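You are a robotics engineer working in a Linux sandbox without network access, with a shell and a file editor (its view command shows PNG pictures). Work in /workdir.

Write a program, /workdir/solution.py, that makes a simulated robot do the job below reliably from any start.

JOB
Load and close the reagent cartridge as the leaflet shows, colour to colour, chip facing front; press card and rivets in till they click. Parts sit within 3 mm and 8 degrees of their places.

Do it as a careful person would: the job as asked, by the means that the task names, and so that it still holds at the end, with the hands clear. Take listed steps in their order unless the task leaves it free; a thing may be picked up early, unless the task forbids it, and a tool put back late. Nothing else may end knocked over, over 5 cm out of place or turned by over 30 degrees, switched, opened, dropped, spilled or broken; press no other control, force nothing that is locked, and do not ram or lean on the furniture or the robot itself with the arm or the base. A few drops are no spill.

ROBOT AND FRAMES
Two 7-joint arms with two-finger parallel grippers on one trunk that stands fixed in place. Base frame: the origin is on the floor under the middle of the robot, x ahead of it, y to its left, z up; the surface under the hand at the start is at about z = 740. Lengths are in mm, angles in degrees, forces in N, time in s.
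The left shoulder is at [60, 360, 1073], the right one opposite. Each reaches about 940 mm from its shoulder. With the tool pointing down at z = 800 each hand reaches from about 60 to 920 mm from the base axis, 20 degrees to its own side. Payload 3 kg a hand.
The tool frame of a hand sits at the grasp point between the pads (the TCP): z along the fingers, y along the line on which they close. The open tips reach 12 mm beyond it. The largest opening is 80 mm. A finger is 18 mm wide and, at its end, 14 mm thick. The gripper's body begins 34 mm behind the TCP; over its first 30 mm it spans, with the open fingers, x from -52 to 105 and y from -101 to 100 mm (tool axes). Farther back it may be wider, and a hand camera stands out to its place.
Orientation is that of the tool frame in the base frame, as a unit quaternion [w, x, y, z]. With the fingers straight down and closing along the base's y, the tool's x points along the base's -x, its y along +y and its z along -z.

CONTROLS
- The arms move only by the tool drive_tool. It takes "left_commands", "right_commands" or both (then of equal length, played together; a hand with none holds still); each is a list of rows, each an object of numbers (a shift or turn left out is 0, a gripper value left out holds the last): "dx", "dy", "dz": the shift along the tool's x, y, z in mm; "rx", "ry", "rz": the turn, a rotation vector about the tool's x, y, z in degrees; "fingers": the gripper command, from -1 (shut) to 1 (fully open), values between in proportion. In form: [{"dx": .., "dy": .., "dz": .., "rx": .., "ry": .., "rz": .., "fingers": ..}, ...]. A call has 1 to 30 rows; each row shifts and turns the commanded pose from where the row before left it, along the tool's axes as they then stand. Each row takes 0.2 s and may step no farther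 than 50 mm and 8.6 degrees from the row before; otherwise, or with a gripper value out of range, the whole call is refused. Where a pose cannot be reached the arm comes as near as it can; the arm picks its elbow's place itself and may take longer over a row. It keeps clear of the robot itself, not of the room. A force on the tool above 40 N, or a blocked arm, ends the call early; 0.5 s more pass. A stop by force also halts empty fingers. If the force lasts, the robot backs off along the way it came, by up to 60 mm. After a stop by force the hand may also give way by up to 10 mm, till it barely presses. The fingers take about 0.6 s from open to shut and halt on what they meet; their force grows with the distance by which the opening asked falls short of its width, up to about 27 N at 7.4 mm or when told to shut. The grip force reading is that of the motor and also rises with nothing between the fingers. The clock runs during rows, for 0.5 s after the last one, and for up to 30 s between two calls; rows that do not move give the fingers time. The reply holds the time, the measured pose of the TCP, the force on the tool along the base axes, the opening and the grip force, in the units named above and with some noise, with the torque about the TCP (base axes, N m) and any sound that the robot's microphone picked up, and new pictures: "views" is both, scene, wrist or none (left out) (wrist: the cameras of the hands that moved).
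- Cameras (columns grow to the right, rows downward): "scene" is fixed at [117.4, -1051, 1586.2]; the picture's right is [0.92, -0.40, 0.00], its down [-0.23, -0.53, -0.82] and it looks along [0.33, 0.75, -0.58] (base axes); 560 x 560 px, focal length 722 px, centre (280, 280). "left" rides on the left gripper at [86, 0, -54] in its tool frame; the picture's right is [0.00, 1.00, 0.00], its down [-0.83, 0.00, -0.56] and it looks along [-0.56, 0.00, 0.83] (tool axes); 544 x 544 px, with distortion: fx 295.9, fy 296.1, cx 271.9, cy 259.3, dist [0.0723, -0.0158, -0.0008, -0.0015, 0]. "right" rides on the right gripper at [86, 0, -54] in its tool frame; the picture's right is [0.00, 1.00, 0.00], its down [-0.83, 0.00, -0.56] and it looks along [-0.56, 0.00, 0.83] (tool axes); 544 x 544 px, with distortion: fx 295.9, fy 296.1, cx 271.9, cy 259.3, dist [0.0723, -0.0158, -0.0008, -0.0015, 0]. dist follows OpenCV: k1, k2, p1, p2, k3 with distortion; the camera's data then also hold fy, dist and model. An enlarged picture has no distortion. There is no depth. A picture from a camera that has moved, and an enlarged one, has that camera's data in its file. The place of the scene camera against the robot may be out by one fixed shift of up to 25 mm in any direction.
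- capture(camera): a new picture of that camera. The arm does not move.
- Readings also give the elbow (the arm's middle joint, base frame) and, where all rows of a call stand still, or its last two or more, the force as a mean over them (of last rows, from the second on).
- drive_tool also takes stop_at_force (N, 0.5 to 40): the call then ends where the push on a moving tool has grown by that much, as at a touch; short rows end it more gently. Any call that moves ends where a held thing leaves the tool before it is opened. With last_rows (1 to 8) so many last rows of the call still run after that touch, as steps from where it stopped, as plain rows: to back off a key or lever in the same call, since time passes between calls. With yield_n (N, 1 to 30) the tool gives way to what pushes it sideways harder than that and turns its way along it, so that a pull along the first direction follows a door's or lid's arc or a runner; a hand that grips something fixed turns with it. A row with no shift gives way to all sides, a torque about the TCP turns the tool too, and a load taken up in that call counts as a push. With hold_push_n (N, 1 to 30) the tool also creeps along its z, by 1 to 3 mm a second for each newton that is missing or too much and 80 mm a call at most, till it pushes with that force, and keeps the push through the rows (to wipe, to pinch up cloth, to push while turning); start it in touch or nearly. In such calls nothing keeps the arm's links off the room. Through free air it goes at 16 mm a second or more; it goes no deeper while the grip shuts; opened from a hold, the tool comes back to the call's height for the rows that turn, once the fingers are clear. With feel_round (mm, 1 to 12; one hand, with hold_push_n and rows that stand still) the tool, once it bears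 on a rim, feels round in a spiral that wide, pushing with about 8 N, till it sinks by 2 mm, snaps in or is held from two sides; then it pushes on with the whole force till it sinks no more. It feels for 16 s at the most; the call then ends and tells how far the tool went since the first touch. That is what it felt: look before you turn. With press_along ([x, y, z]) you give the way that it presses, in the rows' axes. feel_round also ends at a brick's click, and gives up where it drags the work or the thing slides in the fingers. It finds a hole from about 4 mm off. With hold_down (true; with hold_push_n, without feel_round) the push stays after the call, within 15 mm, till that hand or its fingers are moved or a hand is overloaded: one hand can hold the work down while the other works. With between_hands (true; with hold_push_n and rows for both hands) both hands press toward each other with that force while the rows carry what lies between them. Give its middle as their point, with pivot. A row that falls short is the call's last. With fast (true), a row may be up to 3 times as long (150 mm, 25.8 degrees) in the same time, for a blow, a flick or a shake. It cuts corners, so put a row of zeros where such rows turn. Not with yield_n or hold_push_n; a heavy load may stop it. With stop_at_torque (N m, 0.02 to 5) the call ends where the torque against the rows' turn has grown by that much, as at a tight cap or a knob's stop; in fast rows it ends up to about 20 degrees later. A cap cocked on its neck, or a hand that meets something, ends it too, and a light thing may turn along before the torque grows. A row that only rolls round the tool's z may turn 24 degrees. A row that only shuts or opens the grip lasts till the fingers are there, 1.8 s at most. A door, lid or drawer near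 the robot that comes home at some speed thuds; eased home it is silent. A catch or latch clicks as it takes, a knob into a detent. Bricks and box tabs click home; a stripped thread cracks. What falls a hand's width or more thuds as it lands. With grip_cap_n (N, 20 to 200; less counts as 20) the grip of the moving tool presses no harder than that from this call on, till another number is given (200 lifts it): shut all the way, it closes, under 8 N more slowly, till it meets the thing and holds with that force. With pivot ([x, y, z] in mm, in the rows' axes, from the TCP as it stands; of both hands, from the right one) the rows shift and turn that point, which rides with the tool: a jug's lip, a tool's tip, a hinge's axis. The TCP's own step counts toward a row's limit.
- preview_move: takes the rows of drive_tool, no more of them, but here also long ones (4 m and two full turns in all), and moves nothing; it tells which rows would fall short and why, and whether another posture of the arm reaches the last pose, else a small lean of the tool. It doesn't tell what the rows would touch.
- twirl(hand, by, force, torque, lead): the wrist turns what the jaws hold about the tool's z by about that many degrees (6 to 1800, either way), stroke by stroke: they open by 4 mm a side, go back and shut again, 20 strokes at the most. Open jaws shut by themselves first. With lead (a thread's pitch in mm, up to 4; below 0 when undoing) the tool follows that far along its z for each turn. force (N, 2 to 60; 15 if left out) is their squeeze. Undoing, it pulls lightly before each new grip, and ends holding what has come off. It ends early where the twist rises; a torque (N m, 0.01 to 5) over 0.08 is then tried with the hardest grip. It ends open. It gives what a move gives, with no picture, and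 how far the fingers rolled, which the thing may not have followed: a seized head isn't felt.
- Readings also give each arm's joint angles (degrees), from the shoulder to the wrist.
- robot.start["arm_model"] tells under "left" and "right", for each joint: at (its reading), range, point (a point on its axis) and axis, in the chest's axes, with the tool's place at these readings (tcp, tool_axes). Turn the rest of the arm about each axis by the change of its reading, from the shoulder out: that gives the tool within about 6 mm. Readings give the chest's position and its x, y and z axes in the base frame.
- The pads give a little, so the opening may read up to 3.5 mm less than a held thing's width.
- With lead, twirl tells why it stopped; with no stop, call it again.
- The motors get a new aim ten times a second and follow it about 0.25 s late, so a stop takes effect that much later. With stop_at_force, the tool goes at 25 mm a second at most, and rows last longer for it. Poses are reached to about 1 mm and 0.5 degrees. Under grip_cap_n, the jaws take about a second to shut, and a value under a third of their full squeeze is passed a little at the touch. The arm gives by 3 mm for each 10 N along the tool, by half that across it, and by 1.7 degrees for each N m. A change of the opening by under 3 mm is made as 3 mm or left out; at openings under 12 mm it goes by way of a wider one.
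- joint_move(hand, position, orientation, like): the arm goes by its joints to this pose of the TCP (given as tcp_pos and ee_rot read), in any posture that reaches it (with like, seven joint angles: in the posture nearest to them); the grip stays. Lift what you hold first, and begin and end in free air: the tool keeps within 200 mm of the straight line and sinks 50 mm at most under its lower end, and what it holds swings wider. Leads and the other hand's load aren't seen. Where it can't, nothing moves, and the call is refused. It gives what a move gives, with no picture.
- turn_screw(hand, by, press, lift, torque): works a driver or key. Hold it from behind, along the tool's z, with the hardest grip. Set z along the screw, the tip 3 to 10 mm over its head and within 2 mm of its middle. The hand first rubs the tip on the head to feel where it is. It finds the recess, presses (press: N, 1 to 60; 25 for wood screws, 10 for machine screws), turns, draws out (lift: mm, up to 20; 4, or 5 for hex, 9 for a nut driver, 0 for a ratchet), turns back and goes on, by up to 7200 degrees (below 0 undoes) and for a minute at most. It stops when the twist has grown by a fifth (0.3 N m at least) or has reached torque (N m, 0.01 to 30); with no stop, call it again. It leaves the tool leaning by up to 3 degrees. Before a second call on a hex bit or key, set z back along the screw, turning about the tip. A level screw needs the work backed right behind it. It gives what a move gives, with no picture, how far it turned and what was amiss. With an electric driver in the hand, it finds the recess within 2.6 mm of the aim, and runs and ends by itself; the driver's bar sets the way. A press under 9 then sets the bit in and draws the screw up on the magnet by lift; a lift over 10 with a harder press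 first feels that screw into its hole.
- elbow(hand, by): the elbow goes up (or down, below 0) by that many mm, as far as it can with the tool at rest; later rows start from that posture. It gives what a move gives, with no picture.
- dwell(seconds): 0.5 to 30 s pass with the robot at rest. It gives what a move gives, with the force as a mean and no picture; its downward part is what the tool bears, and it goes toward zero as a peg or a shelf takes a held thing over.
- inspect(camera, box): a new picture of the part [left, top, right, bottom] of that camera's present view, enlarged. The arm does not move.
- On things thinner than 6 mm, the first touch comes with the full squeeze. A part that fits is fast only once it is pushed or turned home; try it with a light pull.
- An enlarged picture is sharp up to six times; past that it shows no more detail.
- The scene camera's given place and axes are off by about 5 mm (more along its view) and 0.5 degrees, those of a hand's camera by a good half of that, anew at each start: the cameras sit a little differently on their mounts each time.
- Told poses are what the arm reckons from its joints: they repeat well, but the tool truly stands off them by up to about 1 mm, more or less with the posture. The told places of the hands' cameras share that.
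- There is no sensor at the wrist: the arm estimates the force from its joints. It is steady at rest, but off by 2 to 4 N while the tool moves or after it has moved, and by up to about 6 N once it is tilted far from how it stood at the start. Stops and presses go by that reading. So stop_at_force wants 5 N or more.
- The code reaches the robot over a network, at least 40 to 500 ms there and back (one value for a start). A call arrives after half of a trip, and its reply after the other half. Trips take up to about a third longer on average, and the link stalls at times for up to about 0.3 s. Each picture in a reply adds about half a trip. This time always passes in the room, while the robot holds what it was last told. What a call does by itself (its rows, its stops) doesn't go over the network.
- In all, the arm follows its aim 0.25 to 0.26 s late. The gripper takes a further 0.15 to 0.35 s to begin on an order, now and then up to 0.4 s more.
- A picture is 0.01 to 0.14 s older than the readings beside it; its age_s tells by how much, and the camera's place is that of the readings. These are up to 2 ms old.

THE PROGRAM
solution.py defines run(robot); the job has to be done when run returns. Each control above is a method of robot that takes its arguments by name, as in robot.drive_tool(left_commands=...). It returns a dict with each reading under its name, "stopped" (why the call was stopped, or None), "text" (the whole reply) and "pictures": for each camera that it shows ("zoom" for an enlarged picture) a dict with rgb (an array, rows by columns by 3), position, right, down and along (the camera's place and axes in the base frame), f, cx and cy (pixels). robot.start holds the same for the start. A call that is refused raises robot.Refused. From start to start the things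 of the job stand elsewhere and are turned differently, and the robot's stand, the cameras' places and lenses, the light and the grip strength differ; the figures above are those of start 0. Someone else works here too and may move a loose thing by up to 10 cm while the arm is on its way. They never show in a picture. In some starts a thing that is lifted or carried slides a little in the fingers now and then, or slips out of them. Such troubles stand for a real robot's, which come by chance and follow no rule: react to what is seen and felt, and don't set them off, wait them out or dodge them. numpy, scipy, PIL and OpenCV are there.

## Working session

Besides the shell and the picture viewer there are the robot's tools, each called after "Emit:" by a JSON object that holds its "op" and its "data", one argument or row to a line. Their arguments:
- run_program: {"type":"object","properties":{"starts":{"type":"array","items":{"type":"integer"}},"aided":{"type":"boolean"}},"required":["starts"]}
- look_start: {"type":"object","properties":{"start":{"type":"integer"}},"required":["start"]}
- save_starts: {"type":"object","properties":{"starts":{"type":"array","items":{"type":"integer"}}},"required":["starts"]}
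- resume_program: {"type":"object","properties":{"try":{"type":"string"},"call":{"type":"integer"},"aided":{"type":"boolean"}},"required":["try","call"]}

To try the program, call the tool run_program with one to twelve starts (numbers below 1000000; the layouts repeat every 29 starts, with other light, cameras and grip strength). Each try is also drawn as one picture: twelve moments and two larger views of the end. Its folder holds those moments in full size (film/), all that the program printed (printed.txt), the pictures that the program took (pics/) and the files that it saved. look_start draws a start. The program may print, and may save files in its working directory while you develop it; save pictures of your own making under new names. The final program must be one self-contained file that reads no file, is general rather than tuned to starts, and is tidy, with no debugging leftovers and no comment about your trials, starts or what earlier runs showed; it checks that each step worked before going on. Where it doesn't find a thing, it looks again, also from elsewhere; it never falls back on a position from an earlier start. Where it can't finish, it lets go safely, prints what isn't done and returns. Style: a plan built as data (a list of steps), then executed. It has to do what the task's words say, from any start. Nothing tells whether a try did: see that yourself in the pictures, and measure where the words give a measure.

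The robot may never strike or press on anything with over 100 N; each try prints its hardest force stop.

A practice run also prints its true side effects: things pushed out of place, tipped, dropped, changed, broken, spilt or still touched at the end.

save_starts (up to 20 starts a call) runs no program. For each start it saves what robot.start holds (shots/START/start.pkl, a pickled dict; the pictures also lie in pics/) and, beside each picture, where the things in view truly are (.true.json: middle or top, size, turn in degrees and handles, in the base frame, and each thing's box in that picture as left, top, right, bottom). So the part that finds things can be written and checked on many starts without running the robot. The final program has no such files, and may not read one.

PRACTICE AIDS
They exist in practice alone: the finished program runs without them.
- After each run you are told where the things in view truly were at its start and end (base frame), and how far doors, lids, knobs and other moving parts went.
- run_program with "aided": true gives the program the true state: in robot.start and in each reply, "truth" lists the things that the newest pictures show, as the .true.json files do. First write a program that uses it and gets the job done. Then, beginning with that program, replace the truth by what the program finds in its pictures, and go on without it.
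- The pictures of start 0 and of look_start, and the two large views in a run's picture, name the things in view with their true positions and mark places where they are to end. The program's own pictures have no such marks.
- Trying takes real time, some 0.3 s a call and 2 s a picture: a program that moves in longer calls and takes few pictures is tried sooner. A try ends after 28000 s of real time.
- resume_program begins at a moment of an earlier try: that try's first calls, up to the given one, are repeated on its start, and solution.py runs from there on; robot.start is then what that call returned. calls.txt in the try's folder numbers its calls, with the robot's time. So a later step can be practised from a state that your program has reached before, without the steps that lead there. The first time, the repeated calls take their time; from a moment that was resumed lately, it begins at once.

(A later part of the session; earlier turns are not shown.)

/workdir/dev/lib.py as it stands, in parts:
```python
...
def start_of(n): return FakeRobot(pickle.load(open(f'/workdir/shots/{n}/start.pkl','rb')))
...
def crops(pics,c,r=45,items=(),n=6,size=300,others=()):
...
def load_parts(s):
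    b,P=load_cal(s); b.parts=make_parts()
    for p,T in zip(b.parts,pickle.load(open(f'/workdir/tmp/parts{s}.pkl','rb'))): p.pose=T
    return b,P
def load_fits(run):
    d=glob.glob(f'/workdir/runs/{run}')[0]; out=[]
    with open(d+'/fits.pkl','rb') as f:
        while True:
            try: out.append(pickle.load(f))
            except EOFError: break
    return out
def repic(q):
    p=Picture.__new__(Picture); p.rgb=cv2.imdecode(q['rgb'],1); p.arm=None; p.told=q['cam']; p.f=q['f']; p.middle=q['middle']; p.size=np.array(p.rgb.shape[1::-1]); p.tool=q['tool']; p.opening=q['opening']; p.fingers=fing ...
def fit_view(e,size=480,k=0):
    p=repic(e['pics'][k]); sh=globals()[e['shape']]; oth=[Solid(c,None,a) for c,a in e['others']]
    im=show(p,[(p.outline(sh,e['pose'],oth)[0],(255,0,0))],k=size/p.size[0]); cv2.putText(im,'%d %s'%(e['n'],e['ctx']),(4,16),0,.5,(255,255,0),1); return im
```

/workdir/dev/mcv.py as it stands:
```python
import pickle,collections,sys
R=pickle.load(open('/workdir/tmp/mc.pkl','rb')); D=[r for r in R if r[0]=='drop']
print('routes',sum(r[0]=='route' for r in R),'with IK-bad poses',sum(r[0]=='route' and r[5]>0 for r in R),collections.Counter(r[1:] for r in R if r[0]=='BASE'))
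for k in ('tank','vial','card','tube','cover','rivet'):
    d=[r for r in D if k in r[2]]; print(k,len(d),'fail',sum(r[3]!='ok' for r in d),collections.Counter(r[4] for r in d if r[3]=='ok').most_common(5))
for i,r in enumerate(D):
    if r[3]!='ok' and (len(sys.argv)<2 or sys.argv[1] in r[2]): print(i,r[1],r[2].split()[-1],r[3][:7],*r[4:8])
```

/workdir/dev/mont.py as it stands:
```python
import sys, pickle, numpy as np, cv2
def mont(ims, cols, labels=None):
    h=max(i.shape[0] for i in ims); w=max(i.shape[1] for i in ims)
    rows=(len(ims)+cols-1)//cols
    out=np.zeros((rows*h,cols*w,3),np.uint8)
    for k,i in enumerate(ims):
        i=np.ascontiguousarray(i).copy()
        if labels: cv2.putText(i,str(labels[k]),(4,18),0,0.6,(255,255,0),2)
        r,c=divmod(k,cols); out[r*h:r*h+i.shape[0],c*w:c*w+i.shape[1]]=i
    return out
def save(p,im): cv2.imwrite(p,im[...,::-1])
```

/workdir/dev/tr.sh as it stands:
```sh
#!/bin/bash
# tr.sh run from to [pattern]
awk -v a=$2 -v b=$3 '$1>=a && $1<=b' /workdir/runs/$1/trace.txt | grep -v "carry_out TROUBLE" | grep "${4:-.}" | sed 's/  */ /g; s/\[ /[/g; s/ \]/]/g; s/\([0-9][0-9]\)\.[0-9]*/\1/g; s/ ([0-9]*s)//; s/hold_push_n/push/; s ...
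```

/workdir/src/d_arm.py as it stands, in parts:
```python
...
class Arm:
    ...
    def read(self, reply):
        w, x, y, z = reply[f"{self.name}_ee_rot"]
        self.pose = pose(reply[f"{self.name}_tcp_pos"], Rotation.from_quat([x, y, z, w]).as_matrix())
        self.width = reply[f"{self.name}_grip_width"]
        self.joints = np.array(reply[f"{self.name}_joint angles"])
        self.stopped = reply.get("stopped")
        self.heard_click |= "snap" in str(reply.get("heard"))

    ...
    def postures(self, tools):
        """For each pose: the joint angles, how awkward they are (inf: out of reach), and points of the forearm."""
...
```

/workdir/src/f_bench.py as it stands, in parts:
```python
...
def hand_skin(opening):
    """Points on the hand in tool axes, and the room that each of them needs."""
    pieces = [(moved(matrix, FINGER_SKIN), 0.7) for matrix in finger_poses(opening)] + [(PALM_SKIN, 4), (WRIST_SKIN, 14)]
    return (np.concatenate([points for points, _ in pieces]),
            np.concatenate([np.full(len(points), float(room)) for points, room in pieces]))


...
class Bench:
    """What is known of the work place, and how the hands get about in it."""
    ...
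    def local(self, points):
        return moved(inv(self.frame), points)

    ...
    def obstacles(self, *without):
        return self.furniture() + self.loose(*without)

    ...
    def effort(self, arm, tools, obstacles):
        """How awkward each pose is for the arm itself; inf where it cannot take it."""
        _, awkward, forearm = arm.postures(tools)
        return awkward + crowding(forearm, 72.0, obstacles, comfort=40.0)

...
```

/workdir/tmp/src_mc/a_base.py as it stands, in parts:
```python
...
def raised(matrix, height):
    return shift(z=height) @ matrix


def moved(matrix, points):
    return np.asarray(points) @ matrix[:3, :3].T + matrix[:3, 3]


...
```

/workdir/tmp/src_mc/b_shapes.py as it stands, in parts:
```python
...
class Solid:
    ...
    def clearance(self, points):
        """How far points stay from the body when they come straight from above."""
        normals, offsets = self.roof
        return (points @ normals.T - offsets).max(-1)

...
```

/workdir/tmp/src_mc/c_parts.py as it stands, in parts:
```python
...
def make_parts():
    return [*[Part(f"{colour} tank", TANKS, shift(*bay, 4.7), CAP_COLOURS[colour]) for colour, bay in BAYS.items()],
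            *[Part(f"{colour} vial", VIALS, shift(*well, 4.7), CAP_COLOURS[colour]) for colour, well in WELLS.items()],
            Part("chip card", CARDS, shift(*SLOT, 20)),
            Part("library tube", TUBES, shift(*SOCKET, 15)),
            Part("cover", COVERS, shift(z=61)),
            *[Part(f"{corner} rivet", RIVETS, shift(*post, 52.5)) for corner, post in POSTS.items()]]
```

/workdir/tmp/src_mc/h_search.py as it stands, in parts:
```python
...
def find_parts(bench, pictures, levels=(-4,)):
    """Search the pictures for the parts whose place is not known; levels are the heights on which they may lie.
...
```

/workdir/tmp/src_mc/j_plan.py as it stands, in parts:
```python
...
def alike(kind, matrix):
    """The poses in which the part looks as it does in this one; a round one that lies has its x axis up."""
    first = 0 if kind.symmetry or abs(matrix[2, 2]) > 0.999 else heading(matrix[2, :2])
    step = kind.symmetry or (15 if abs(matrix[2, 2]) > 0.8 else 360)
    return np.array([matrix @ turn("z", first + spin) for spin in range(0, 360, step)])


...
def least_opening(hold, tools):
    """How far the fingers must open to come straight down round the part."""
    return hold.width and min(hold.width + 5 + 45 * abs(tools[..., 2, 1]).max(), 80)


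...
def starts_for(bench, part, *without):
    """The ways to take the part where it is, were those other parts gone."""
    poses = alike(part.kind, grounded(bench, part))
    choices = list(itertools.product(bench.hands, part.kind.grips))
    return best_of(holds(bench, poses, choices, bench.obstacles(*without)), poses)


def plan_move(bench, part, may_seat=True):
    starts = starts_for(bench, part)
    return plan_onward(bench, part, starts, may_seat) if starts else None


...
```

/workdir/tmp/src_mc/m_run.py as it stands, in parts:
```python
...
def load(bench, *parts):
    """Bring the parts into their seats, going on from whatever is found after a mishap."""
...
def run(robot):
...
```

Emit:
{"op": "run_program", "data": {
  "starts": [3,6,12,13,17,21,22,26],
  "aided": true
}}

```text
start 3: the program ran to its end; ended at 2235 s after 959 calls; force stops 0; side effects: none; picture: runs/025_start3/film.png
truly, at the start (base frame, mm): red reagent vial middle [737.0, -391.0, 767.0], turned -131.0 degrees; orange reagent vial middle [607.0, -258.0, 777.0], turned -89.0 degrees; yellow reagent vial middle [702.0, -203.0, 775.0], turned 160.0 degrees; green reagent vial middle [759.0, -272.0, 775.0], turned -179.0 degrees; blue reagent vial middle [606.0, -216.0, 777.0], turned -89.0 degrees; purple reagent vial middle [691.0, -422.0, 767.0], turned -32.0 degrees; pink reagent vial middle [664.0, -371.0, 775.0], turned -76.0 degrees; brown reagent vial middle [649.0, -215.0, 777.0], turned -72.0 degrees; teal buffer tank middle [620.0, 304.0, 775.0], turned -80.0 degrees; black buffer tank middle [740.0, 159.0, 775.0], turned -64.0 degrees; cream buffer tank middle [765.0, 235.0, 775.0], turned -3.0 degrees; white pooled library tube middle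 [642.0, 155.0, 770.0], turned 47.0 degrees; cartridge cover middle [557.0, -35.0, 760.0], turned -89.0 degrees; green chip card middle [599.0, 231.0, 766.0], turned -89.0 degrees; push rivet middle [676.0, 209.0, 756.0], turned -138.0 degrees; push rivet middle [676.0, 249.0, 756.0], turned 75.0 degrees
truly, at the end (base frame, mm): red reagent vial middle [728.0, -43.0, 780.0], turned -116.0 degrees; orange reagent vial middle [728.0, -71.0, 780.0], turned -89.0 degrees; yellow reagent vial middle [729.0, -100.0, 780.0], turned 103.0 degrees; green reagent vial middle [730.0, -127.0, 780.0], turned -78.0 degrees; blue reagent vial middle [673.0, -44.0, 780.0], turned 75.0 degrees; purple reagent vial middle [674.0, -72.0, 780.0], turned 134.0 degrees; pink reagent vial middle [674.0, -100.0, 780.0], turned 15.0 degrees; brown reagent vial middle [675.0, -128.0, 780.0], turned -118.0 degrees; teal buffer tank middle [712.0, 63.0, 780.0], turned -89.0 degrees; black buffer tank middle [713.0, 29.0, 780.0], turned -89.0 degrees; cream buffer tank middle [714.0, -5.0, 780.0], turned 91.0 degrees; white pooled library tube middle [618.0, 164.0, 754.0], turned 67.0 degrees; cartridge cover middle [700.0, -32.0, 821.0], turned -89.0 degrees; green chip card middle [490.0, 366.0, 742.0], turned -179.0 degrees; push rivet middle [674.0, -153.0, 813.0], turned 92.0 degrees; push rivet middle [658.0, 89.0, 813.0], turned 49.0 degrees
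Done: find the cartridge.
Done: find the parts.
Done: clear the space behind the cartridge.
Trying again: a move was stopped: the held thing left the tool.
Trying again: a move was stopped: the held thing left the tool.
Trying again: the teal tank did not go where it should.
Trying again: the teal tank does not show where it should be.
Done: load the tanks.
Trying again: a move was stopped: the held thing left the tool.
Trying again: a move was stopped: the held thing left the tool.
Done: load the back row of vials.
Trying again: a move was stopped: the held thing left the tool.
Done: load the front row of vials.
Trying again: a move was stopped: the held thing left the tool.
Trying again: a move was stopped in row 12 (left hand): the held thing left the tool.
FAILED the chip card is not in its seat
Done: press in the card and load the tube.
Done: check the load.
Trying again: a move was stopped: the held thing left the tool.
Done: put on the cover.
Trying again: a move was stopped: the held thing left the tool.
Trying again: a move was stopped in row 30 (left hand): the held thing left the tool.
Done: press in the rivets.
Done: check the cover and the rivets.
Done: take the hands away.

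start 6: the program ran to its end; ended at 1702 s after 679 calls; force stops 3, the hardest at 66 N; side effects: none; picture: runs/025_start6/film.png
truly, at the start (base frame, mm): red reagent vial middle [714.0, -341.0, 775.0], turned 171.0 degrees; orange reagent vial middle [750.0, -300.0, 775.0], turned 14.0 degrees; yellow reagent vial middle [783.0, -248.0, 775.0], turned 41.0 degrees; green reagent vial middle [646.0, -469.0, 767.0], turned -108.0 degrees; blue reagent vial middle [727.0, -234.0, 775.0], turned 23.0 degrees; purple reagent vial middle [716.0, -397.0, 775.0], turned 55.0 degrees; pink reagent vial middle [566.0, -450.0, 767.0], turned -55.0 degrees; brown reagent vial middle [706.0, -278.0, 775.0], turned -4.0 degrees; teal buffer tank middle [696.0, 299.0, 772.0], turned 15.0 degrees; black buffer tank middle [735.0, 118.0, 775.0], turned 84.0 degrees; cream buffer tank middle [628.0, 317.0, 767.0], turned 25.0 degrees; white pooled library tube middle [627.0, 125.0, 770.0], turned -49.0 degrees; cartridge cover middle [562.0, -77.0, 760.0], turned -87.0 degrees; green chip card middle [594.0, 191.0, 766.0], turned -87.0 degrees; push rivet middle [554.0, 250.0, 757.0], turned 89.0 degrees; push rivet middle [522.0, 308.0, 749.0], turned 170.0 degrees
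truly, at the end (base frame, mm): red reagent vial middle [731.0, -78.0, 780.0], turned 135.0 degrees; orange reagent vial middle [733.0, -106.0, 780.0], turned -8.0 degrees; yellow reagent vial middle [734.0, -134.0, 780.0], turned 17.0 degrees; green reagent vial middle [736.0, -163.0, 780.0], turned -128.0 degrees; blue reagent vial middle [677.0, -82.0, 780.0], turned -5.0 degrees; purple reagent vial middle [679.0, -110.0, 780.0], turned 45.0 degrees; pink reagent vial middle [680.0, -137.0, 780.0], turned -76.0 degrees; brown reagent vial middle [682.0, -166.0, 780.0], turned 94.0 degrees; teal buffer tank middle [711.0, 26.0, 780.0], turned -87.0 degrees; black buffer tank middle [714.0, -7.0, 780.0], turned 93.0 degrees; cream buffer tank middle [715.0, -41.0, 780.0], turned 93.0 degrees; white pooled library tube middle [662.0, 18.0, 785.0], turned -49.0 degrees; cartridge cover middle [703.0, -68.0, 821.0], turned -87.0 degrees; green chip card middle [663.0, -29.0, 786.0], turned -87.0 degrees; push rivet middle [738.0, -187.0, 813.0], turned -142.0 degrees; push rivet middle [683.0, -191.0, 813.0], turned 152.0 degrees
Done: find the cartridge.
Done: find the parts.
Done: clear the space behind the cartridge.
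Trying again: the cream tank does not show where it should be.
Trying again: a move was stopped: the held thing left the tool.
Done: load the tanks.
Done: load the back row of vials.
Done: load the front row of vials.
Trying again: a move was stopped: the held thing left the tool.
Trying again: a move was stopped: the held thing left the tool.
Trying again: a move was stopped in row 16 (right hand): the held thing left the tool.
Done: press in the card and load the tube.
Done: check the load.
Trying again: the cover has shifted.
Done: put on the cover.
Done: press in the rivets.
Done: check the cover and the rivets.
Done: take the hands away.

start 12: the program ran to its end; ended at 1289 s after 614 calls; force stops 0; side effects: none; picture: runs/025_start12/film.png
truly, at the start (base frame, mm): red reagent vial middle [600.0, -306.0, 767.0], turned -74.0 degrees; orange reagent vial middle [617.0, -173.0, 777.0], turned -83.0 degrees; yellow reagent vial middle [630.0, -97.0, 775.0], turned -86.0 degrees; green reagent vial middle [710.0, -328.0, 767.0], turned -123.0 degrees; blue reagent vial middle [747.0, -129.0, 775.0], turned 87.0 degrees; purple reagent vial middle [704.0, -191.0, 775.0], turned -162.0 degrees; pink reagent vial middle [737.0, -258.0, 775.0], turned 37.0 degrees; brown reagent vial middle [730.0, -91.0, 775.0], turned 108.0 degrees; teal buffer tank middle [439.0, 391.0, 772.0], turned -167.0 degrees; black buffer tank middle [725.0, 246.0, 775.0], turned -55.0 degrees; cream buffer tank middle [598.0, 429.0, 767.0], turned 98.0 degrees; white pooled library tube middle [571.0, 228.0, 772.0], turned -83.0 degrees; cartridge cover middle [545.0, 44.0, 760.0], turned -83.0 degrees; green chip card middle [562.0, 313.0, 766.0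], turned -83.0 degrees; push rivet middle [620.0, 325.0, 757.0], turned 52.0 degrees; push rivet middle [690.0, 505.0, 749.0], turned -65.0 degrees
truly, at the end (base frame, mm): red reagent vial middle [716.0, 51.0, 780.0], turned 1.0 degrees; orange reagent vial middle [719.0, 24.0, 780.0], turned 36.0 degrees; yellow reagent vial middle [722.0, -5.0, 780.0], turned -135.0 degrees; green reagent vial middle [725.0, -32.0, 780.0], turned -63.0 degrees; blue reagent vial middle [662.0, 45.0, 780.0], turned -2.0 degrees; purple reagent vial middle [665.0, 17.0, 780.0], turned -94.0 degrees; pink reagent vial middle [669.0, -11.0, 780.0], turned 51.0 degrees; brown reagent vial middle [671.0, -39.0, 780.0], turned 75.0 degrees; teal buffer tank middle [690.0, 155.0, 780.0], turned 97.0 degrees; black buffer tank middle [694.0, 121.0, 780.0], turned -83.0 degrees; cream buffer tank middle [698.0, 88.0, 780.0], turned 97.0 degrees; white pooled library tube middle [641.0, 144.0, 785.0], turned 63.0 degrees; cartridge cover middle [687.0, 60.0, 821.0], turned -83.0 degrees; green chip card middle [645.0, 97.0, 786.0], turned -83.0 degrees; push rivet middle [713.0, 185.0, 813.0], turned -169.0 degrees; push rivet middle [673.0, -63.0, 813.0], turned 146.0 degrees
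Done: find the cartridge.
Done: find the parts.
Done: clear the space behind the cartridge.
Done: load the tanks.
Trying again: a move was stopped: the held thing left the tool.
Trying again: a move was stopped: the held thing left the tool.
Done: load the back row of vials.
Done: load the front row of vials.
Trying again: a move was stopped: the held thing left the tool.
Trying again: a move was stopped: the held thing left the tool.
Trying again: a move was stopped: the held thing left the tool.
Done: press in the card and load the tube.
Done: check the load.
Trying again: a move was stopped: the held thing left the tool.
Done: put on the cover.
Trying again: a move was stopped: the held thing left the tool.
Done: press in the rivets.
Done: check the cover and the rivets.
Done: take the hands away.

start 13: the program ran to its end; ended at 2300 s after 1036 calls; force stops 0; side effects: none; picture: runs/025_start13/film.png
truly, at the start (base frame, mm): red reagent vial middle [571.0, -306.0, 767.0], turned -174.0 degrees; orange reagent vial middle [731.0, -117.0, 775.0], turned 25.0 degrees; yellow reagent vial middle [677.0, -113.0, 775.0], turned 48.0 degrees; green reagent vial middle [643.0, -259.0, 775.0], turned -127.0 degrees; blue reagent vial middle [666.0, -179.0, 775.0], turned 28.0 degrees; purple reagent vial middle [678.0, -281.0, 775.0], turned 77.0 degrees; pink reagent vial middle [607.0, -320.0, 748.0], turned -176.0 degrees; brown reagent vial middle [609.0, -176.0, 777.0], turned -93.0 degrees; teal buffer tank middle [775.0, 298.0, 775.0], turned -156.0 degrees; black buffer tank middle [687.0, 224.0, 775.0], turned -93.0 degrees; cream buffer tank middle [727.0, 437.0, 767.0], turned -151.0 degrees; white pooled library tube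 middle [623.0, 252.0, 770.0], turned -38.0 degrees; cartridge cover middle [535.0, 52.0, 760.0], turned -93.0 degrees; green chip card middle [597.0, 314.0, 766.0], turned -93.0 degrees; push rivet middle [642.0, 329.0, 757.0], turned 54.0 degrees; push rivet middle [488.0, 373.0, 757.0], turned 21.0 degrees
truly, at the end (base frame, mm): red reagent vial middle [704.0, 31.0, 780.0], turned -127.0 degrees; orange reagent vial middle [708.0, -18.0, 791.0], turned 9.0 degrees; yellow reagent vial middle [480.0, -224.0, 775.0], turned 142.0 degrees; green reagent vial middle [699.0, -53.0, 780.0], turned -168.0 degrees; blue reagent vial middle [650.0, 34.0, 780.0], turned 63.0 degrees; purple reagent vial middle [648.0, 6.0, 780.0], turned -174.0 degrees; pink reagent vial middle [646.0, -22.0, 780.0], turned -86.0 degrees; brown reagent vial middle [645.0, -50.0, 780.0], turned -78.0 degrees; teal buffer tank middle [697.0, 136.0, 780.0], turned -93.0 degrees; black buffer tank middle [695.0, 102.0, 780.0], turned -93.0 degrees; cream buffer tank middle [693.0, 69.0, 780.0], turned -93.0 degrees; white pooled library tube middle [647.0, 134.0, 785.0], turned 17.0 degrees; cartridge cover middle [677.0, 44.0, 821.0], turned -93.0 degrees; green chip card middle [642.0, 88.0, 786.0], turned -93.0 degrees; push rivet middle [725.0, 162.0, 813.0], turned 37.0 degrees; push rivet middle [645.0, 167.0, 813.0], turned 105.0 degrees
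Done: find the cartridge.
Done: find the parts.
Done: clear the space behind the cartridge.
Trying again: a move was stopped: the held thing left the tool.
Done: load the tanks.
Trying again: a move was stopped: the held thing left the tool.
FAILED the orange vial is not in its seat
Done: load the back row of vials.
Done: load the front row of vials.
Trying again: a move was stopped: the held thing left the tool.
Done: press in the card and load the tube.
Done: check the load.
Trying again: a move was stopped: the held thing left the tool.
Done: put on the cover.
Done: press in the rivets.
Done: check the cover and the rivets.
Done: take the hands away.

start 17: the program ran to its end; ended at 1217 s after 541 calls; force stops 0; side effects: none; picture: runs/025_start17/film.png
truly, at the start (base frame, mm): red reagent vial middle [745.0, -257.0, 775.0], turned 96.0 degrees; orange reagent vial middle [698.0, -179.0, 775.0], turned -55.0 degrees; yellow reagent vial middle [704.0, -225.0, 775.0], turned 2.0 degrees; green reagent vial middle [685.0, -270.0, 775.0], turned -150.0 degrees; blue reagent vial middle [748.0, -192.0, 775.0], turned 167.0 degrees; purple reagent vial middle [583.0, -395.0, 767.0], turned -165.0 degrees; pink reagent vial middle [609.0, -283.0, 777.0], turned -88.0 degrees; brown reagent vial middle [650.0, -240.0, 777.0], turned -88.0 degrees; teal buffer tank middle [502.0, 359.0, 767.0], turned -75.0 degrees; black buffer tank middle [738.0, 208.0, 775.0], turned -23.0 degrees; cream buffer tank middle [597.0, 307.0, 775.0], turned -90.0 degrees; white pooled library tube middle [645.0, 188.0, 770.0], turned -118.0 degrees; cartridge cover middle [555.0, -19.0, 760.0], turned -88.0 degrees; green chip card middle [595.0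, 248.0, 766.0], turned -88.0 degrees; push rivet middle [747.0, 312.0, 756.0], turned -126.0 degrees; push rivet middle [622.0, 380.0, 749.0], turned -160.0 degrees
truly, at the end (base frame, mm): red reagent vial middle [725.0, -26.0, 780.0], turned -145.0 degrees; orange reagent vial middle [726.0, -54.0, 780.0], turned 0.0 degrees; yellow reagent vial middle [727.0, -82.0, 780.0], turned 109.0 degrees; green reagent vial middle [728.0, -110.0, 780.0], turned -150.0 degrees; blue reagent vial middle [671.0, -27.0, 780.0], turned -115.0 degrees; purple reagent vial middle [672.0, -55.0, 780.0], turned -91.0 degrees; pink reagent vial middle [673.0, -83.0, 780.0], turned 46.0 degrees; brown reagent vial middle [674.0, -111.0, 780.0], turned -42.0 degrees; teal buffer tank middle [709.0, 80.0, 780.0], turned -88.0 degrees; black buffer tank middle [710.0, 46.0, 780.0], turned -88.0 degrees; cream buffer tank middle [711.0, 13.0, 780.0], turned -88.0 degrees; white pooled library tube middle [660.0, 73.0, 785.0], turned -107.0 degrees; cartridge cover middle [699.0, -14.0, 821.0], turned -88.0 degrees; green chip card middle [659.0, 27.0, 786.0], turned -88.0 degrees; push rivet middle [734.0, 108.0, 813.0], turned 32.0 degrees; push rivet middle [674.0, -136.0, 813.0], turned -129.0 degrees
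Done: find the cartridge.
Done: find the parts.
Done: clear the space behind the cartridge.
Trying again: a move was stopped: the held thing left the tool.
Done: load the tanks.
Trying again: a move was stopped: the held thing left the tool.
Trying again: a move was stopped: the held thing left the tool.
Done: load the back row of vials.
Done: load the front row of vials.
Trying again: a move was stopped: the held thing left the tool.
Done: press in the card and load the tube.
Done: check the load.
Done: put on the cover.
Trying again: the back left rivet did not go where it should.
Trying again: the back left rivet does not show where it should be.
Done: press in the rivets.
Done: check the cover and the rivets.
Done: take the hands away.

start 21: the program ran to its end; ended at 1750 s after 668 calls; force stops 0; side effects: none; picture: runs/025_start21/film.png
truly, at the start (base frame, mm): red reagent vial middle [753.0, -312.0, 775.0], turned 160.0 degrees; orange reagent vial middle [724.0, -276.0, 775.0], turned 71.0 degrees; yellow reagent vial middle [791.0, -262.0, 775.0], turned -5.0 degrees; green reagent vial middle [750.0, -428.0, 767.0], turned 39.0 degrees; blue reagent vial middle [630.0, -243.0, 777.0], turned -86.0 degrees; purple reagent vial middle [763.0, -375.0, 775.0], turned -76.0 degrees; pink reagent vial middle [702.0, -449.0, 767.0], turned -71.0 degrees; brown reagent vial middle [712.0, -239.0, 775.0], turned 64.0 degrees; teal buffer tank middle [659.0, 357.0, 767.0], turned -6.0 degrees; black buffer tank middle [692.0, 154.0, 775.0], turned 108.0 degrees; cream buffer tank middle [745.0, 274.0, 775.0], turned 9.0 degrees; white pooled library tube middle [589.0, 98.0, 770.0], turned -166.0 degrees; cartridge cover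 middle [572.0, -65.0, 760.0], turned -86.0 degrees; green chip card middle [601.0, 203.0, 766.0], turned -86.0 degrees; push rivet middle [567.0, 188.0, 756.0], turned 77.0 degrees; push rivet middle [520.0, 319.0, 749.0], turned 18.0 degrees
truly, at the end (base frame, mm): red reagent vial middle [742.0, -66.0, 780.0], turned -156.0 degrees; orange reagent vial middle [745.0, -94.0, 780.0], turned 73.0 degrees; yellow reagent vial middle [746.0, -122.0, 780.0], turned 47.0 degrees; green reagent vial middle [748.0, -151.0, 780.0], turned 74.0 degrees; blue reagent vial middle [689.0, -70.0, 780.0], turned -88.0 degrees; purple reagent vial middle [691.0, -98.0, 780.0], turned -51.0 degrees; pink reagent vial middle [692.0, -126.0, 780.0], turned -174.0 degrees; brown reagent vial middle [694.0, -154.0, 780.0], turned 85.0 degrees; teal buffer tank middle [723.0, 38.0, 780.0], turned -86.0 degrees; black buffer tank middle [725.0, 4.0, 780.0], turned 94.0 degrees; cream buffer tank middle [728.0, -29.0, 780.0], turned -86.0 degrees; white pooled library tube middle [673.0, 29.0, 785.0], turned -108.0 degrees; cartridge cover middle [715.0, -57.0, 821.0], turned -86.0 degrees; green chip card middle [674.0, -17.0, 786.0], turned -86.0 degrees; push rivet middle [695.0, -179.0, 813.0], turned -82.0 degrees; push rivet middle [751.0, -175.0, 813.0], turned -50.0 degrees
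Done: find the cartridge.
Done: find the parts.
Done: clear the space behind the cartridge.
Trying again: a move was stopped: the held thing left the tool.
Done: load the tanks.
Done: load the back row of vials.
Trying again: a move was stopped in row 14 (right hand): the held thing left the tool.
Trying again: the fingers met something on their way to the pink vial.
Trying again: the fingers met something on their way to the pink vial.
Trying again: a move was stopped in row 5 (left hand): the held thing left the tool.
Done: load the front row of vials.
Trying again: a move was stopped: the held thing left the tool.
Done: press in the card and load the tube.
Done: check the load.
Done: put on the cover.
Trying again: a move was stopped: the held thing left the tool.
Trying again: the front left rivet has shifted.
Trying again: a move was stopped in row 11 (right hand): the held thing left the tool.
Done: press in the rivets.
Done: check the cover and the rivets.
Done: take the hands away.

start 22: the program ran to its end; ended at 1719 s after 809 calls; force stops 0; side effects: none; picture: runs/025_start22/film.png
truly, at the start (base frame, mm): red reagent vial middle [741.0, -318.0, 767.0], turned -168.0 degrees; orange reagent vial middle [626.0, -193.0, 777.0], turned -87.0 degrees; yellow reagent vial middle [704.0, -168.0, 775.0], turned -154.0 degrees; green reagent vial middle [578.0, -343.0, 767.0], turned -161.0 degrees; blue reagent vial middle [623.0, -151.0, 777.0], turned -87.0 degrees; purple reagent vial middle [756.0, -262.0, 775.0], turned 142.0 degrees; pink reagent vial middle [720.0, -221.0, 775.0], turned -152.0 degrees; brown reagent vial middle [755.0, -182.0, 775.0], turned -77.0 degrees; teal buffer tank middle [641.0, 441.0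, 767.0], turned 69.0 degrees; black buffer tank middle [718.0, 243.0, 775.0], turned -147.0 degrees; cream buffer tank middle [724.0, 364.0, 775.0], turned 81.0 degrees; white pooled library tube middle [653.0, 188.0, 770.0], turned -25.0 degrees; cartridge cover middle [566.0, 27.0, 760.0], turned -87.0 degrees; green chip card middle [597.0, 295.0, 766.0], turned -87.0 degrees; push rivet middle [741.0, 420.0, 749.0], turned -165.0 degrees; push rivet middle [539.0, 388.0, 748.0], turned -118.0 degrees
truly, at the end (base frame, mm): red reagent vial middle [736.0, 25.0, 780.0], turned -126.0 degrees; orange reagent vial middle [738.0, -3.0, 780.0], turned 92.0 degrees; yellow reagent vial middle [740.0, -30.0, 780.0], turned -52.0 degrees; green reagent vial middle [741.0, -59.0, 780.0], turned -165.0 degrees; blue reagent vial middle [682.0, 22.0, 780.0], turned -31.0 degrees; purple reagent vial middle [684.0, -6.0, 780.0], turned -6.0 degrees; pink reagent vial middle [686.0, -34.0, 780.0], turned -82.0 degrees; brown reagent vial middle [687.0, -62.0, 780.0], turned -138.0 degrees; teal buffer tank middle [718.0, 130.0, 780.0], turned -86.0 degrees; black buffer tank middle [720.0, 96.0, 780.0], turned 94.0 degrees; cream buffer tank middle [721.0, 62.0, 780.0], turned -86.0 degrees; white pooled library tube middle [668.0, 121.0, 785.0], turned -151.0 degrees; cartridge cover middle [709.0, 35.0, 821.0], turned -87.0 degrees; green chip card middle [668.0, 75.0, 786.0], turned -87.0 degrees; push rivet middle [744.0, -84.0, 813.0], turned -91.0 degrees; push rivet middle [741.0, 159.0, 813.0], turned 91.0 degrees
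Done: find the cartridge.
Done: find the parts.
Done: clear the space behind the cartridge.
Trying again: a move was stopped: the held thing left the tool.
Done: load the tanks.
Done: load the back row of vials.
Trying again: a move was stopped: the held thing left the tool.
Trying again: a move was stopped in row 10 (right hand): the held thing left the tool.
Done: load the front row of vials.
Trying again: a move was stopped: the held thing left the tool.
Trying again: a move was stopped in row 6 (left hand): the held thing left the tool.
Trying again: a move was stopped: the held thing left the tool.
Done: press in the card and load the tube.
Done: check the load.
Trying again: the cover has shifted.
Trying again: a move was stopped: the held thing left the tool.
Done: put on the cover.
Done: press in the rivets.
Done: check the cover and the rivets.
Done: take the hands away.

start 26: the program ran to its end; ended at 1298 s after 606 calls; force stops 0; side effects: none; picture: runs/025_start26/film.png
truly, at the start (base frame, mm): red reagent vial middle [727.0, -305.0, 775.0], turned 163.0 degrees; orange reagent vial middle [605.0, -247.0, 777.0], turned -88.0 degrees; yellow reagent vial middle [768.0, -174.0, 775.0], turned -147.0 degrees; green reagent vial middle [726.0, -267.0, 775.0], turned 52.0 degrees; blue reagent vial middle [704.0, -173.0, 775.0], turned -11.0 degrees; purple reagent vial middle [689.0, -372.0, 767.0], turned 0.0 degrees; pink reagent vial middle [604.0, -416.0, 767.0], turned 132.0 degrees; brown reagent vial middle [736.0, -210.0, 775.0], turned 2.0 degrees; teal buffer tank middle [731.0, 222.0, 775.0], turned 143.0 degrees; black buffer tank middle [808.0, 138.0, 754.0], turned 162.0 degrees; cream buffer tank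 middle [744.0, 371.0, 767.0], turned 49.0 degrees; white pooled library tube middle [612.0, 160.0, 770.0], turned 31.0 degrees; cartridge cover middle [551.0, -25.0, 760.0], turned -88.0 degrees; green chip card middle [589.0, 242.0, 766.0], turned -88.0 degrees; push rivet middle [645.0, 291.0, 756.0], turned 100.0 degrees; push rivet middle [682.0, 302.0, 756.0], turned 21.0 degrees
truly, at the end (base frame, mm): red reagent vial middle [721.0, -30.0, 780.0], turned -64.0 degrees; orange reagent vial middle [722.0, -58.0, 780.0], turned 63.0 degrees; yellow reagent vial middle [723.0, -85.0, 780.0], turned -40.0 degrees; green reagent vial middle [724.0, -113.0, 780.0], turned -176.0 degrees; blue reagent vial middle [668.0, -32.0, 780.0], turned -84.0 degrees; purple reagent vial middle [668.0, -59.0, 780.0], turned 32.0 degrees; pink reagent vial middle [670.0, -87.0, 780.0], turned -125.0 degrees; brown reagent vial middle [670.0, -115.0, 780.0], turned 148.0 degrees; teal buffer tank middle [705.0, 76.0, 780.0], turned 92.0 degrees; black buffer tank middle [706.0, 42.0, 780.0], turned 92.0 degrees; cream buffer tank middle [708.0, 8.0, 780.0], turned -88.0 degrees; white pooled library tube middle [655.0, 68.0, 785.0], turned 11.0 degrees; cartridge cover middle [694.0, -19.0, 821.0], turned -88.0 degrees; green chip card middle [655.0, 22.0, 786.0], turned -88.0 degrees; push rivet middle [650.0, 101.0, 813.0], turned 5.0 degrees; push rivet middle [730.0, 103.0, 813.0], turned 65.0 degrees
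Done: find the cartridge.
Done: find the parts.
Done: clear the space behind the cartridge.
Done: load the tanks.
Done: load the back row of vials.
Done: load the front row of vials.
Trying again: a move was stopped: the held thing left the tool.
Done: press in the card and load the tube.
Done: check the load.
Trying again: a move was stopped: the held thing left the tool.
Done: put on the cover.
Trying again: a move was stopped: the held thing left the tool.
Trying again: a move was stopped in row 19 (left hand): the held thing left the tool.
Done: press in the rivets.
Done: check the cover and the rivets.
Done: take the hands away.
```

```bash
cd /workdir; echo "== 3"; bash dev/tr.sh 025_start3 0 999 "DROP\|MOVE chip\|MOVE libr\|DRAG\|find_parts.*\(card\|tube\)\|SHORT" | sed -n 5,17p | cut -c1-120; echo "== 6"; grep -n "force on the tool\|too high\|above 40\|blocked" runs/025_start6/trace.txt | grep -v "changed by as much\|touch" | sed 's/  */ /g' | cut -c1-170 | head -5; echo "== 13"; bash dev/tr.sh 025_start13 0 999 "DROP orange\|MOVE orange\|MOVE yellow\|DRAG\|find_parts.*orange" | head -8 | cut -c1-120; grep -c SHORT runs/025_*/trace.txt | tr '\n' ' '; python3 dev/mcv.py xxx
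```

```text
== 3
 298 DROP green vial 7/21 [167 -3.6 63]
 345 DROP purple vial 0/24 [389 -8.4 38]
 416 MOVE chip card left c0.9 grip 0 tilt 0 0 from [-265 -95 0.] t0.3 SEAT
 425 DROP chip card 5/18 [-164 -82 51]
 433 find_parts 2 pics; [(chip card, [-220 -60 0.3] t91)] doubt [chip card]
 437 MOVE chip card left c12 grip 15 tilt 1 0 from [-220 -60 2.6] t90 to [-431 -215 -5.9] t90
 454 find_parts 2 pics; [(chip card, [-432 -215 -6.] t92)] doubt [chip card]
 458 MOVE chip card left c11 grip 9 tilt 5 0 from [-432 -215 -2.6] t94 to [-431 -215 -5.9] t90
 477 find_parts 2 pics; [(chip card, [-431 -215 -5.4] t92)] doubt [chip card]
 481 MOVE chip card left c3.8 grip 3 tilt 30 60 from [-431 -215 -5.7] t90 SEAT
 498 find_parts 2 pics; [(chip card, [-416 -199 -6.8] t85)] doubt [chip card]
 502 DRAG chip card left c8.9 [-417 -198 -6.] t88 [-411 -213 -6.] t88
 512 find_parts 2 pics; [(chip card, [-411 -213 -7.8] t90)] doubt [chip card]
== 6
128: 398 . ['drag'] {'hold_push_n': 7.0} [ -37.6 -211.4 18. ] F [-0.5, 0.9, 0.1] w 0.3 the force on the tool passed its limit a
133: 411 . ['drag'] {} [ -45.4 -206.6 19. ] F [-2.4, 0.8, 1.0] w 0.0 the force on the tool passed its limit a
134: 412 . ['drag'] {'hold_push_n': 7.0} [ -42.9 -208.4 17.9] F [-0.9, 1.2, -0.7] w 0.0 the force on the tool passed its limit a
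== 13
 208 MOVE orange vial right c0.5 grip 0 tilt 0 0 from [157 64 0.] t0.2 SEAT
 216 DROP orange vial 7/11 [40 27 103]
 222 find_parts 2 pics; [(orange vial, [35 30 44] t87)] doubt []
 237 MOVE yellow vial right c13 grip 0 tilt 0 0 from [157 10 0.] t0.2 to [279 -180 0.2] t0.0
 254 MOVE yellow vial right c13 grip 6 tilt 60 60 from [280 -180 0.] t0.1 to [279 -180 0.2] t0.0
 274 MOVE yellow vial right c13 grip 6 tilt 60 60 from [280 -179 0.] t0.1 to [279 -180 0.2] t0.0
 294 MOVE yellow vial right c13 grip 6 tilt 60 60 from [280 -180 0.] t0.1 to [279 -180 0.2] t0.0
 314 MOVE yellow vial right c13 grip 0 tilt 0 0 from [280 -179 0.] t0.2 to [279 -180 0.2] t0.0
runs/025_start12/trace.txt:0 runs/025_start13/trace.txt:0 runs/025_start17/trace.txt:0 runs/025_start21/trace.txt:0 runs/025_start22/trace.txt:0 runs/025_start26/trace.txt:0 runs/025_start3/trace.txt:0 runs/025_start6/trace.txt:0 routes 1120 with IK-bad poses 8 Counter()
tank 62 fail 0 [('S', 40), ('hS', 14), ('hhS', 8)]
vial 194 fail 10 [('S', 85), ('hS', 64), ('hhS', 16), ('dhS', 5), ('ohhS', 3)]
card 52 fail 8 [('S', 11), ('SS', 9), ('hSS', 8), ('hS', 7), ('ohS', 3)]
tube 52 fail 3 [('hS', 13), ('dS', 11), ('S', 11), ('dhS', 7), ('ddhS', 2)]
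cover 19 fail 0 [('dS', 11), ('S', 8)]
rivet 130 fail 1 [('S', 67), ('hS', 44), ('hhS', 9), ('dhS', 5), ('dS', 4)]
```

```bash
cd /workdir && echo "== 3"; bash dev/tr.sh 025_start3 437 497 "grip\|sure\|replan\|left the" | grep -v TROUBLE| cut -c1-100; bash dev/tr.sh 025_start3 513 760 "MOVE\|DRAG" | cut -c1-100 | head -4; echo "== 6"; bash dev/tr.sh 025_start6 370 420 | grep -v TROUBLE | cut -c1-130 | head -16; python3 dev/mcv.py | tail -22; cat > dev/fd.py <<'E'
"helpers for finds.pkl"
def load_finds(run):
    out=[]
    with open(f'/workdir/runs/{run}/finds.pkl','rb') as f:
        while True:
            try: out.append(pickle.load(f))
            except EOFError: return out
def bench_of(run,e):
    s=int(run.split('start')[1])%29; b=Bench(start_of(s),make_parts()); b.frame,b.board,b.leaflet=e['frame'],e['board'],e['leaflet']
    for p,(T,tr) in zip(b.parts,e['parts']): p.pose,p.trace=T,tr
    if 'hands' in e: b.hands=[a for n in e['hands'] for a in b.arms if a.name==n]
    return b
def find_at(run,n):
    e=[e for e in load_finds(run) if 'pics' in e and e['n']<=n][-1]; return bench_of(run,e),[repic(q) for q in e['pics']],e
def plan_at(run,n):
    e=[e for e in load_finds(run) if 'plan' in e and e['n']<=n][-1]; b=bench_of(run,e); return b,[p for p in b.parts if p.name in e['plan']]
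E
echo "exec(open('/workdir/dev/fd.py').read())" >> dev/lib.py; cat > tmp/t.py <<'E'
exec(open('/workdir/dev/lib.py').read())
ims=[]
for r,n,c in (('025_start3',433,(-220,-60,0)),('025_start3',454,(-432,-215,-6)),('025_start3',512,(-411,-213,-6)),('025_start13',222,(50,28,44))):
    b,pics,e=find_at(r,n); miss=[p for p in b.parts if p.pose is None]; find_parts(b,pics,e['levels'])
    ims+=crops(pics,miss[0].middle,55,[(p.shape,p.pose) for p in miss],n=2,size=300)
save('/workdir/tmp/a.png',np.vstack([np.hstack(ims[::2]),np.hstack(ims[1::2])]))
E
OMP_NUM_THREADS=1 python3 tmp/t.py
```

```text
== 3
 437 sure [(57, 0.8), (36, 0.9), (36, 0.9), (27, 0.6)]
 437 MOVE chip card left c12 grip 15 tilt 1 0 from [-220 -60 2.6] t90 to [-431 -215 -5.9] t90
 446 grip card [0.9 0.3 0.6] [-0.1 -0.3 -0.1] q 0.74
 458 sure [(52, 0.69), (46, 0.8), (45, 0.79), (30, 0.56)]
 458 MOVE chip card left c11 grip 9 tilt 5 0 from [-432 -215 -2.6] t94 to [-431 -215 -5.9] t90
 467 grip card [-3.5 -0. 1.7] [0.1 5.1 -0.2] q 0.48 0.54 0.54 0.80 0.51 0.34 0.43 0.27 0.25 0.30
 467 replan c8.2 [-431 -215 -5.9] t90
 469 grip card [-0.1 0. 0.1] [0. -0. -0.] q 0.81
 481 sure [(75, 0.81), (68, 0.93), (68, 0.93), (58, 0.7)]
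 481 MOVE chip card left c3.8 grip 3 tilt 30 60 from [-431 -215 -5.7] t90 SEAT
 490 . [aim] {} [-327 -155 64] F [0.6, 1.3, 1.3] w 4.9 the held thing left the tool; the comman
 516 DRAG chip card left c12 [-411 -212 -5.7] t90 [-410 -196 -5.7] t90
 530 DRAG chip card left c12 [-409 -197 -5.9] t90 [-415 -182 -5.9] t90
 545 DRAG chip card left c11 [-415 -182 -5.7] t90 [-426 -171 -5.7] t90
 559 DRAG chip card left c11 [-426 -171 -5.9] t90 [-442 -171 -5.9] t90
== 6
 371 . [aim] {} [-1.9 -177 34] F [-3.0, 0.9, -2.1] w 20 the held thing left the tool; the comman
 377 find_parts 2 pics; [(chip card, None)] doubt []
 393 find_parts 10 pics; [(chip card, [-51 -182 5.6] t90)] doubt []
 393 DRAG chip card right c12 [-51 -182 5.6] t90 [-53 -214 5.5] t90
 396 fit spot_check CARD shown 1.00 q 0.83 [0.1 -0.3 0.1] [-0.2 0.2 -0.5]
 397 . [drag] {} [-34 -180 20] F [-2.0, 2.8, 2.3] w 0.0 touch
 398 . [drag] {push: 7.0} [-37 -211 18] F [-0.5, 0.9, 0.1] w 0.3 the force on the tool passed its limit a
 403 find_parts 2 pics; [(chip card, [-62 -206 4.] t91)] doubt [chip card]
 407 sure [(51, 0.79), (51, 0.79), (46, 0.64), (37, 0.59)]
 407 DRAG chip card right c9.7 [-62 -206 2.5] t90 [-41 -230 2.5] t90
 410 fit spot_check CARD shown 0.88 q 0.67 [0.3 -2.6 -0.] [0.1 0.1 -0.1]
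 411 . [drag] {} [-45 -206 19] F [-2.4, 0.8, 1.0] w 0.0 the force on the tool passed its limit a
 412 . [drag] {push: 7.0} [-42 -208 17] F [-0.9, 1.2, -0.7] w 0.0 the force on the tool passed its limit a
 417 find_parts 2 pics; [(chip card, None)] doubt []
3 1 vial loop dddddddd [125, -66, 9] 88 3
24 5 vial loop dddddddd [105, -68, 9] 88 -5
26 5 vial loop dddddddd [131, -80, 9] 88 -2
60 8 card loop hhhhhhhh [-123, -106, 6] 90 104
111 23 vial loop dddddddd [171, -1, 9] 88 139
121 28 card loop hhhhhhhh [-49, -8, 62] 90 115
122 28 tube loop dddddddd [-139, -93, 6] 88 46
128 0 vial loop dddddddd [110, -74, 9] 88 -31
154 4 vial loop dddddddd [86, 94, 2] 88 1
172 8 card loop hhhhhhhh [-270, -95, 12] 90 81
226 28 card loop hhhhhhhh [-242, -119, 2] 90 119
244 1 vial loop dddddddd [119, -84, 9] 88 178
292 5 tube loop oooooooo [-152, -101, 7] 88 -80
302 8 card loop ooodhhhh [-149, -130, 2] 90 80
320 14 vial loop dddddddd [86, -73, 10] 88 -13
364 23 rivet no grip  [148, -8, 9] 90 -141
374 28 card loop hhhhhhhh [-218, -95, 2] 90 -67
379 0 vial loop dddddddh [128, 74, 9] 88 21
380 0 vial loop dddddddd [110, 110, 1] 88 -15
438 8 card loop hhhhhhhh [-261, -93, 12] 90 -11
478 18 tube loop dddddddd [-78, -74, 6] 88 33
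493 28 card loop hhhhhhhh [-188, -97, 18] 90 27
```

View /workdir/tmp/a.png

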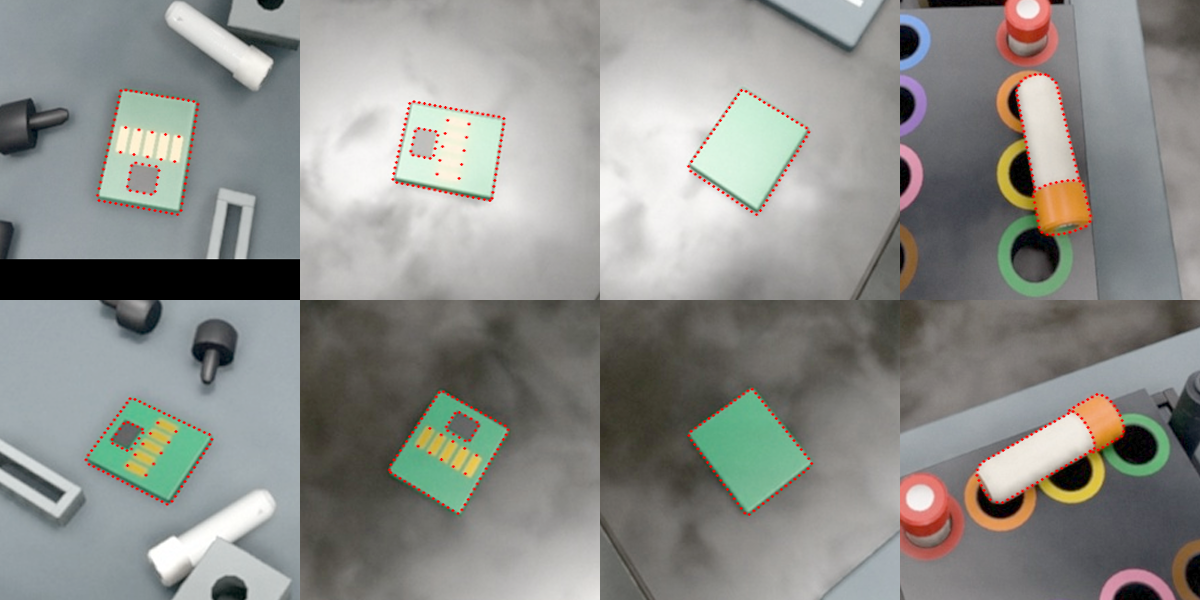

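```bash
cd /workdir && for r in runs/025_*; do awk '/MOVE chip/{if(m)print m; m=$5" g"$8" t"$10"/"$11" "($(NF-1)=="SEAT"?"S":"h"); on=1;next} /MOVE|PRESS|DRAG/{if(on&&m)print m; m="";on=0} on&&/grip card/{m=m" q"($4=="NONE"?"NONE":"ok")} on&&/DROP/{m=m" DROP"} on&&/\. .*left the tool/{m=m" LOST"} on&&/lower (True|False)/{m=m" "$3}' $r/trace.txt | grep -v "g[01] .*DROP" | tr '\n' ';'; echo " <${r#*start}"; done; cat > tmp/t.py <<'E'
exec(open('/workdir/dev/lib.py').read())
def why(b,p,T,holdsel=None):
    obs=b.obstacles(p); o=[]
    for i,h in enumerate(p.kind.grips):
        if holdsel and i not in holdsel: continue
        for P in alike(p.kind,T)[:2]:
            t=P@h.tool
            if t[2,2]>-.25 or abs(t[2,1])>.6: continue
            pts,nd=hand_skin(least_opening(h,t)); pts=moved(t,pts); c=[(s.clearance(pts)-nd).min() for s in obs]; k=np.argmin(c)
            o.append('g%d %.1f@%s %s'%(i,c[k],b.local(obs[k].centre).round().astype(int),[(a.postures(t[None])[0][0].round().astype(int).tolist(),round(b.effort(a,t[None],obs)[0],1)) for a in b.hands] if c[k]>0 else ''))
    print('; '.join(o).replace('  ',' ').replace('np.float64','')[:600])
b,ps=plan_at('025_start13',237); p=[p for p in ps if 'orange' in p.name][0]; print(len(starts_for(b,p)),plan_move(b,p).cost if plan_move(b,p) else None)
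D=[r for r in pickle.load(open('/workdir/tmp/mc.pkl','rb')) if r[0]=='drop']
def st(r):
    b,P=load_parts(r[1])
    for q,T in zip(b.parts,r[8]): q.pose=T
    return b,[q for q in b.parts if q.name==r[2]][0]
b,p=st(D[60]); why(b,p,raised(b.frame@p.seat,4.5),(3,5))
r=[r for r in D if r[2]=='cover' and r[4]=='dS']; print([x[5] for x in r[:5]]); b,p=st(r[0]); print(len(starts_for(b,p))); why(b,p,p.pose)
save('/workdir/tmp/a.png',np.hstack([fit_view(e,400) for e in load_fits('025_start6') if e['n'] in(396,410)]))
E
OMP_NUM_THREADS=1 python3 tmp/t.py; sed -n '/^def why/,/^    print/p' tmp/t.py >> dev/fd.py
```

```text
left g7 t24/25 h DROP;left g3 t31/60 S qok True; <12
left g0 t3/0 S qok True; <13
left g0 t0/0 S qok True; <17
left g3 t32/60 S qok True; <21
left g0 t1/0 S LOST;left g7 t24/25 h qok True;left g3 t30/60 S qok True; <22
right g8 t1/0 h qok True;right g2 t31/60 S qok True;right g1 t1/0 S qok True; <26
left g15 t1/0 h qok True;left g9 t5/0 h qok qok True;left g3 t30/60 S LOST; <3
right g11 t2/0 h LOST;left g3 t32/60 S qok True; <6
3 16.73011889735828
g3 6.5@[54 0 17] [([57, 94, -32, 16, -15, 70, -104], (inf)), ([-16, 42, 7, 148, -6, -33, -186], (inf))]; g5 7.3@[-88 -36 17] [([99, 64, -48, 97, -32, 18, -65], (inf)), ([-18, 44, 7, 150, -8, -33, -187], (inf))]
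[[-1, -134, 12], [19, -129, 13], [-25, -116, 12], [-8, -135, 12], [-23, -143, 12]]
0
g0 -5.1@[ 12 -27 53] ; g1 -5.1@[ 12 -27 53] 
```

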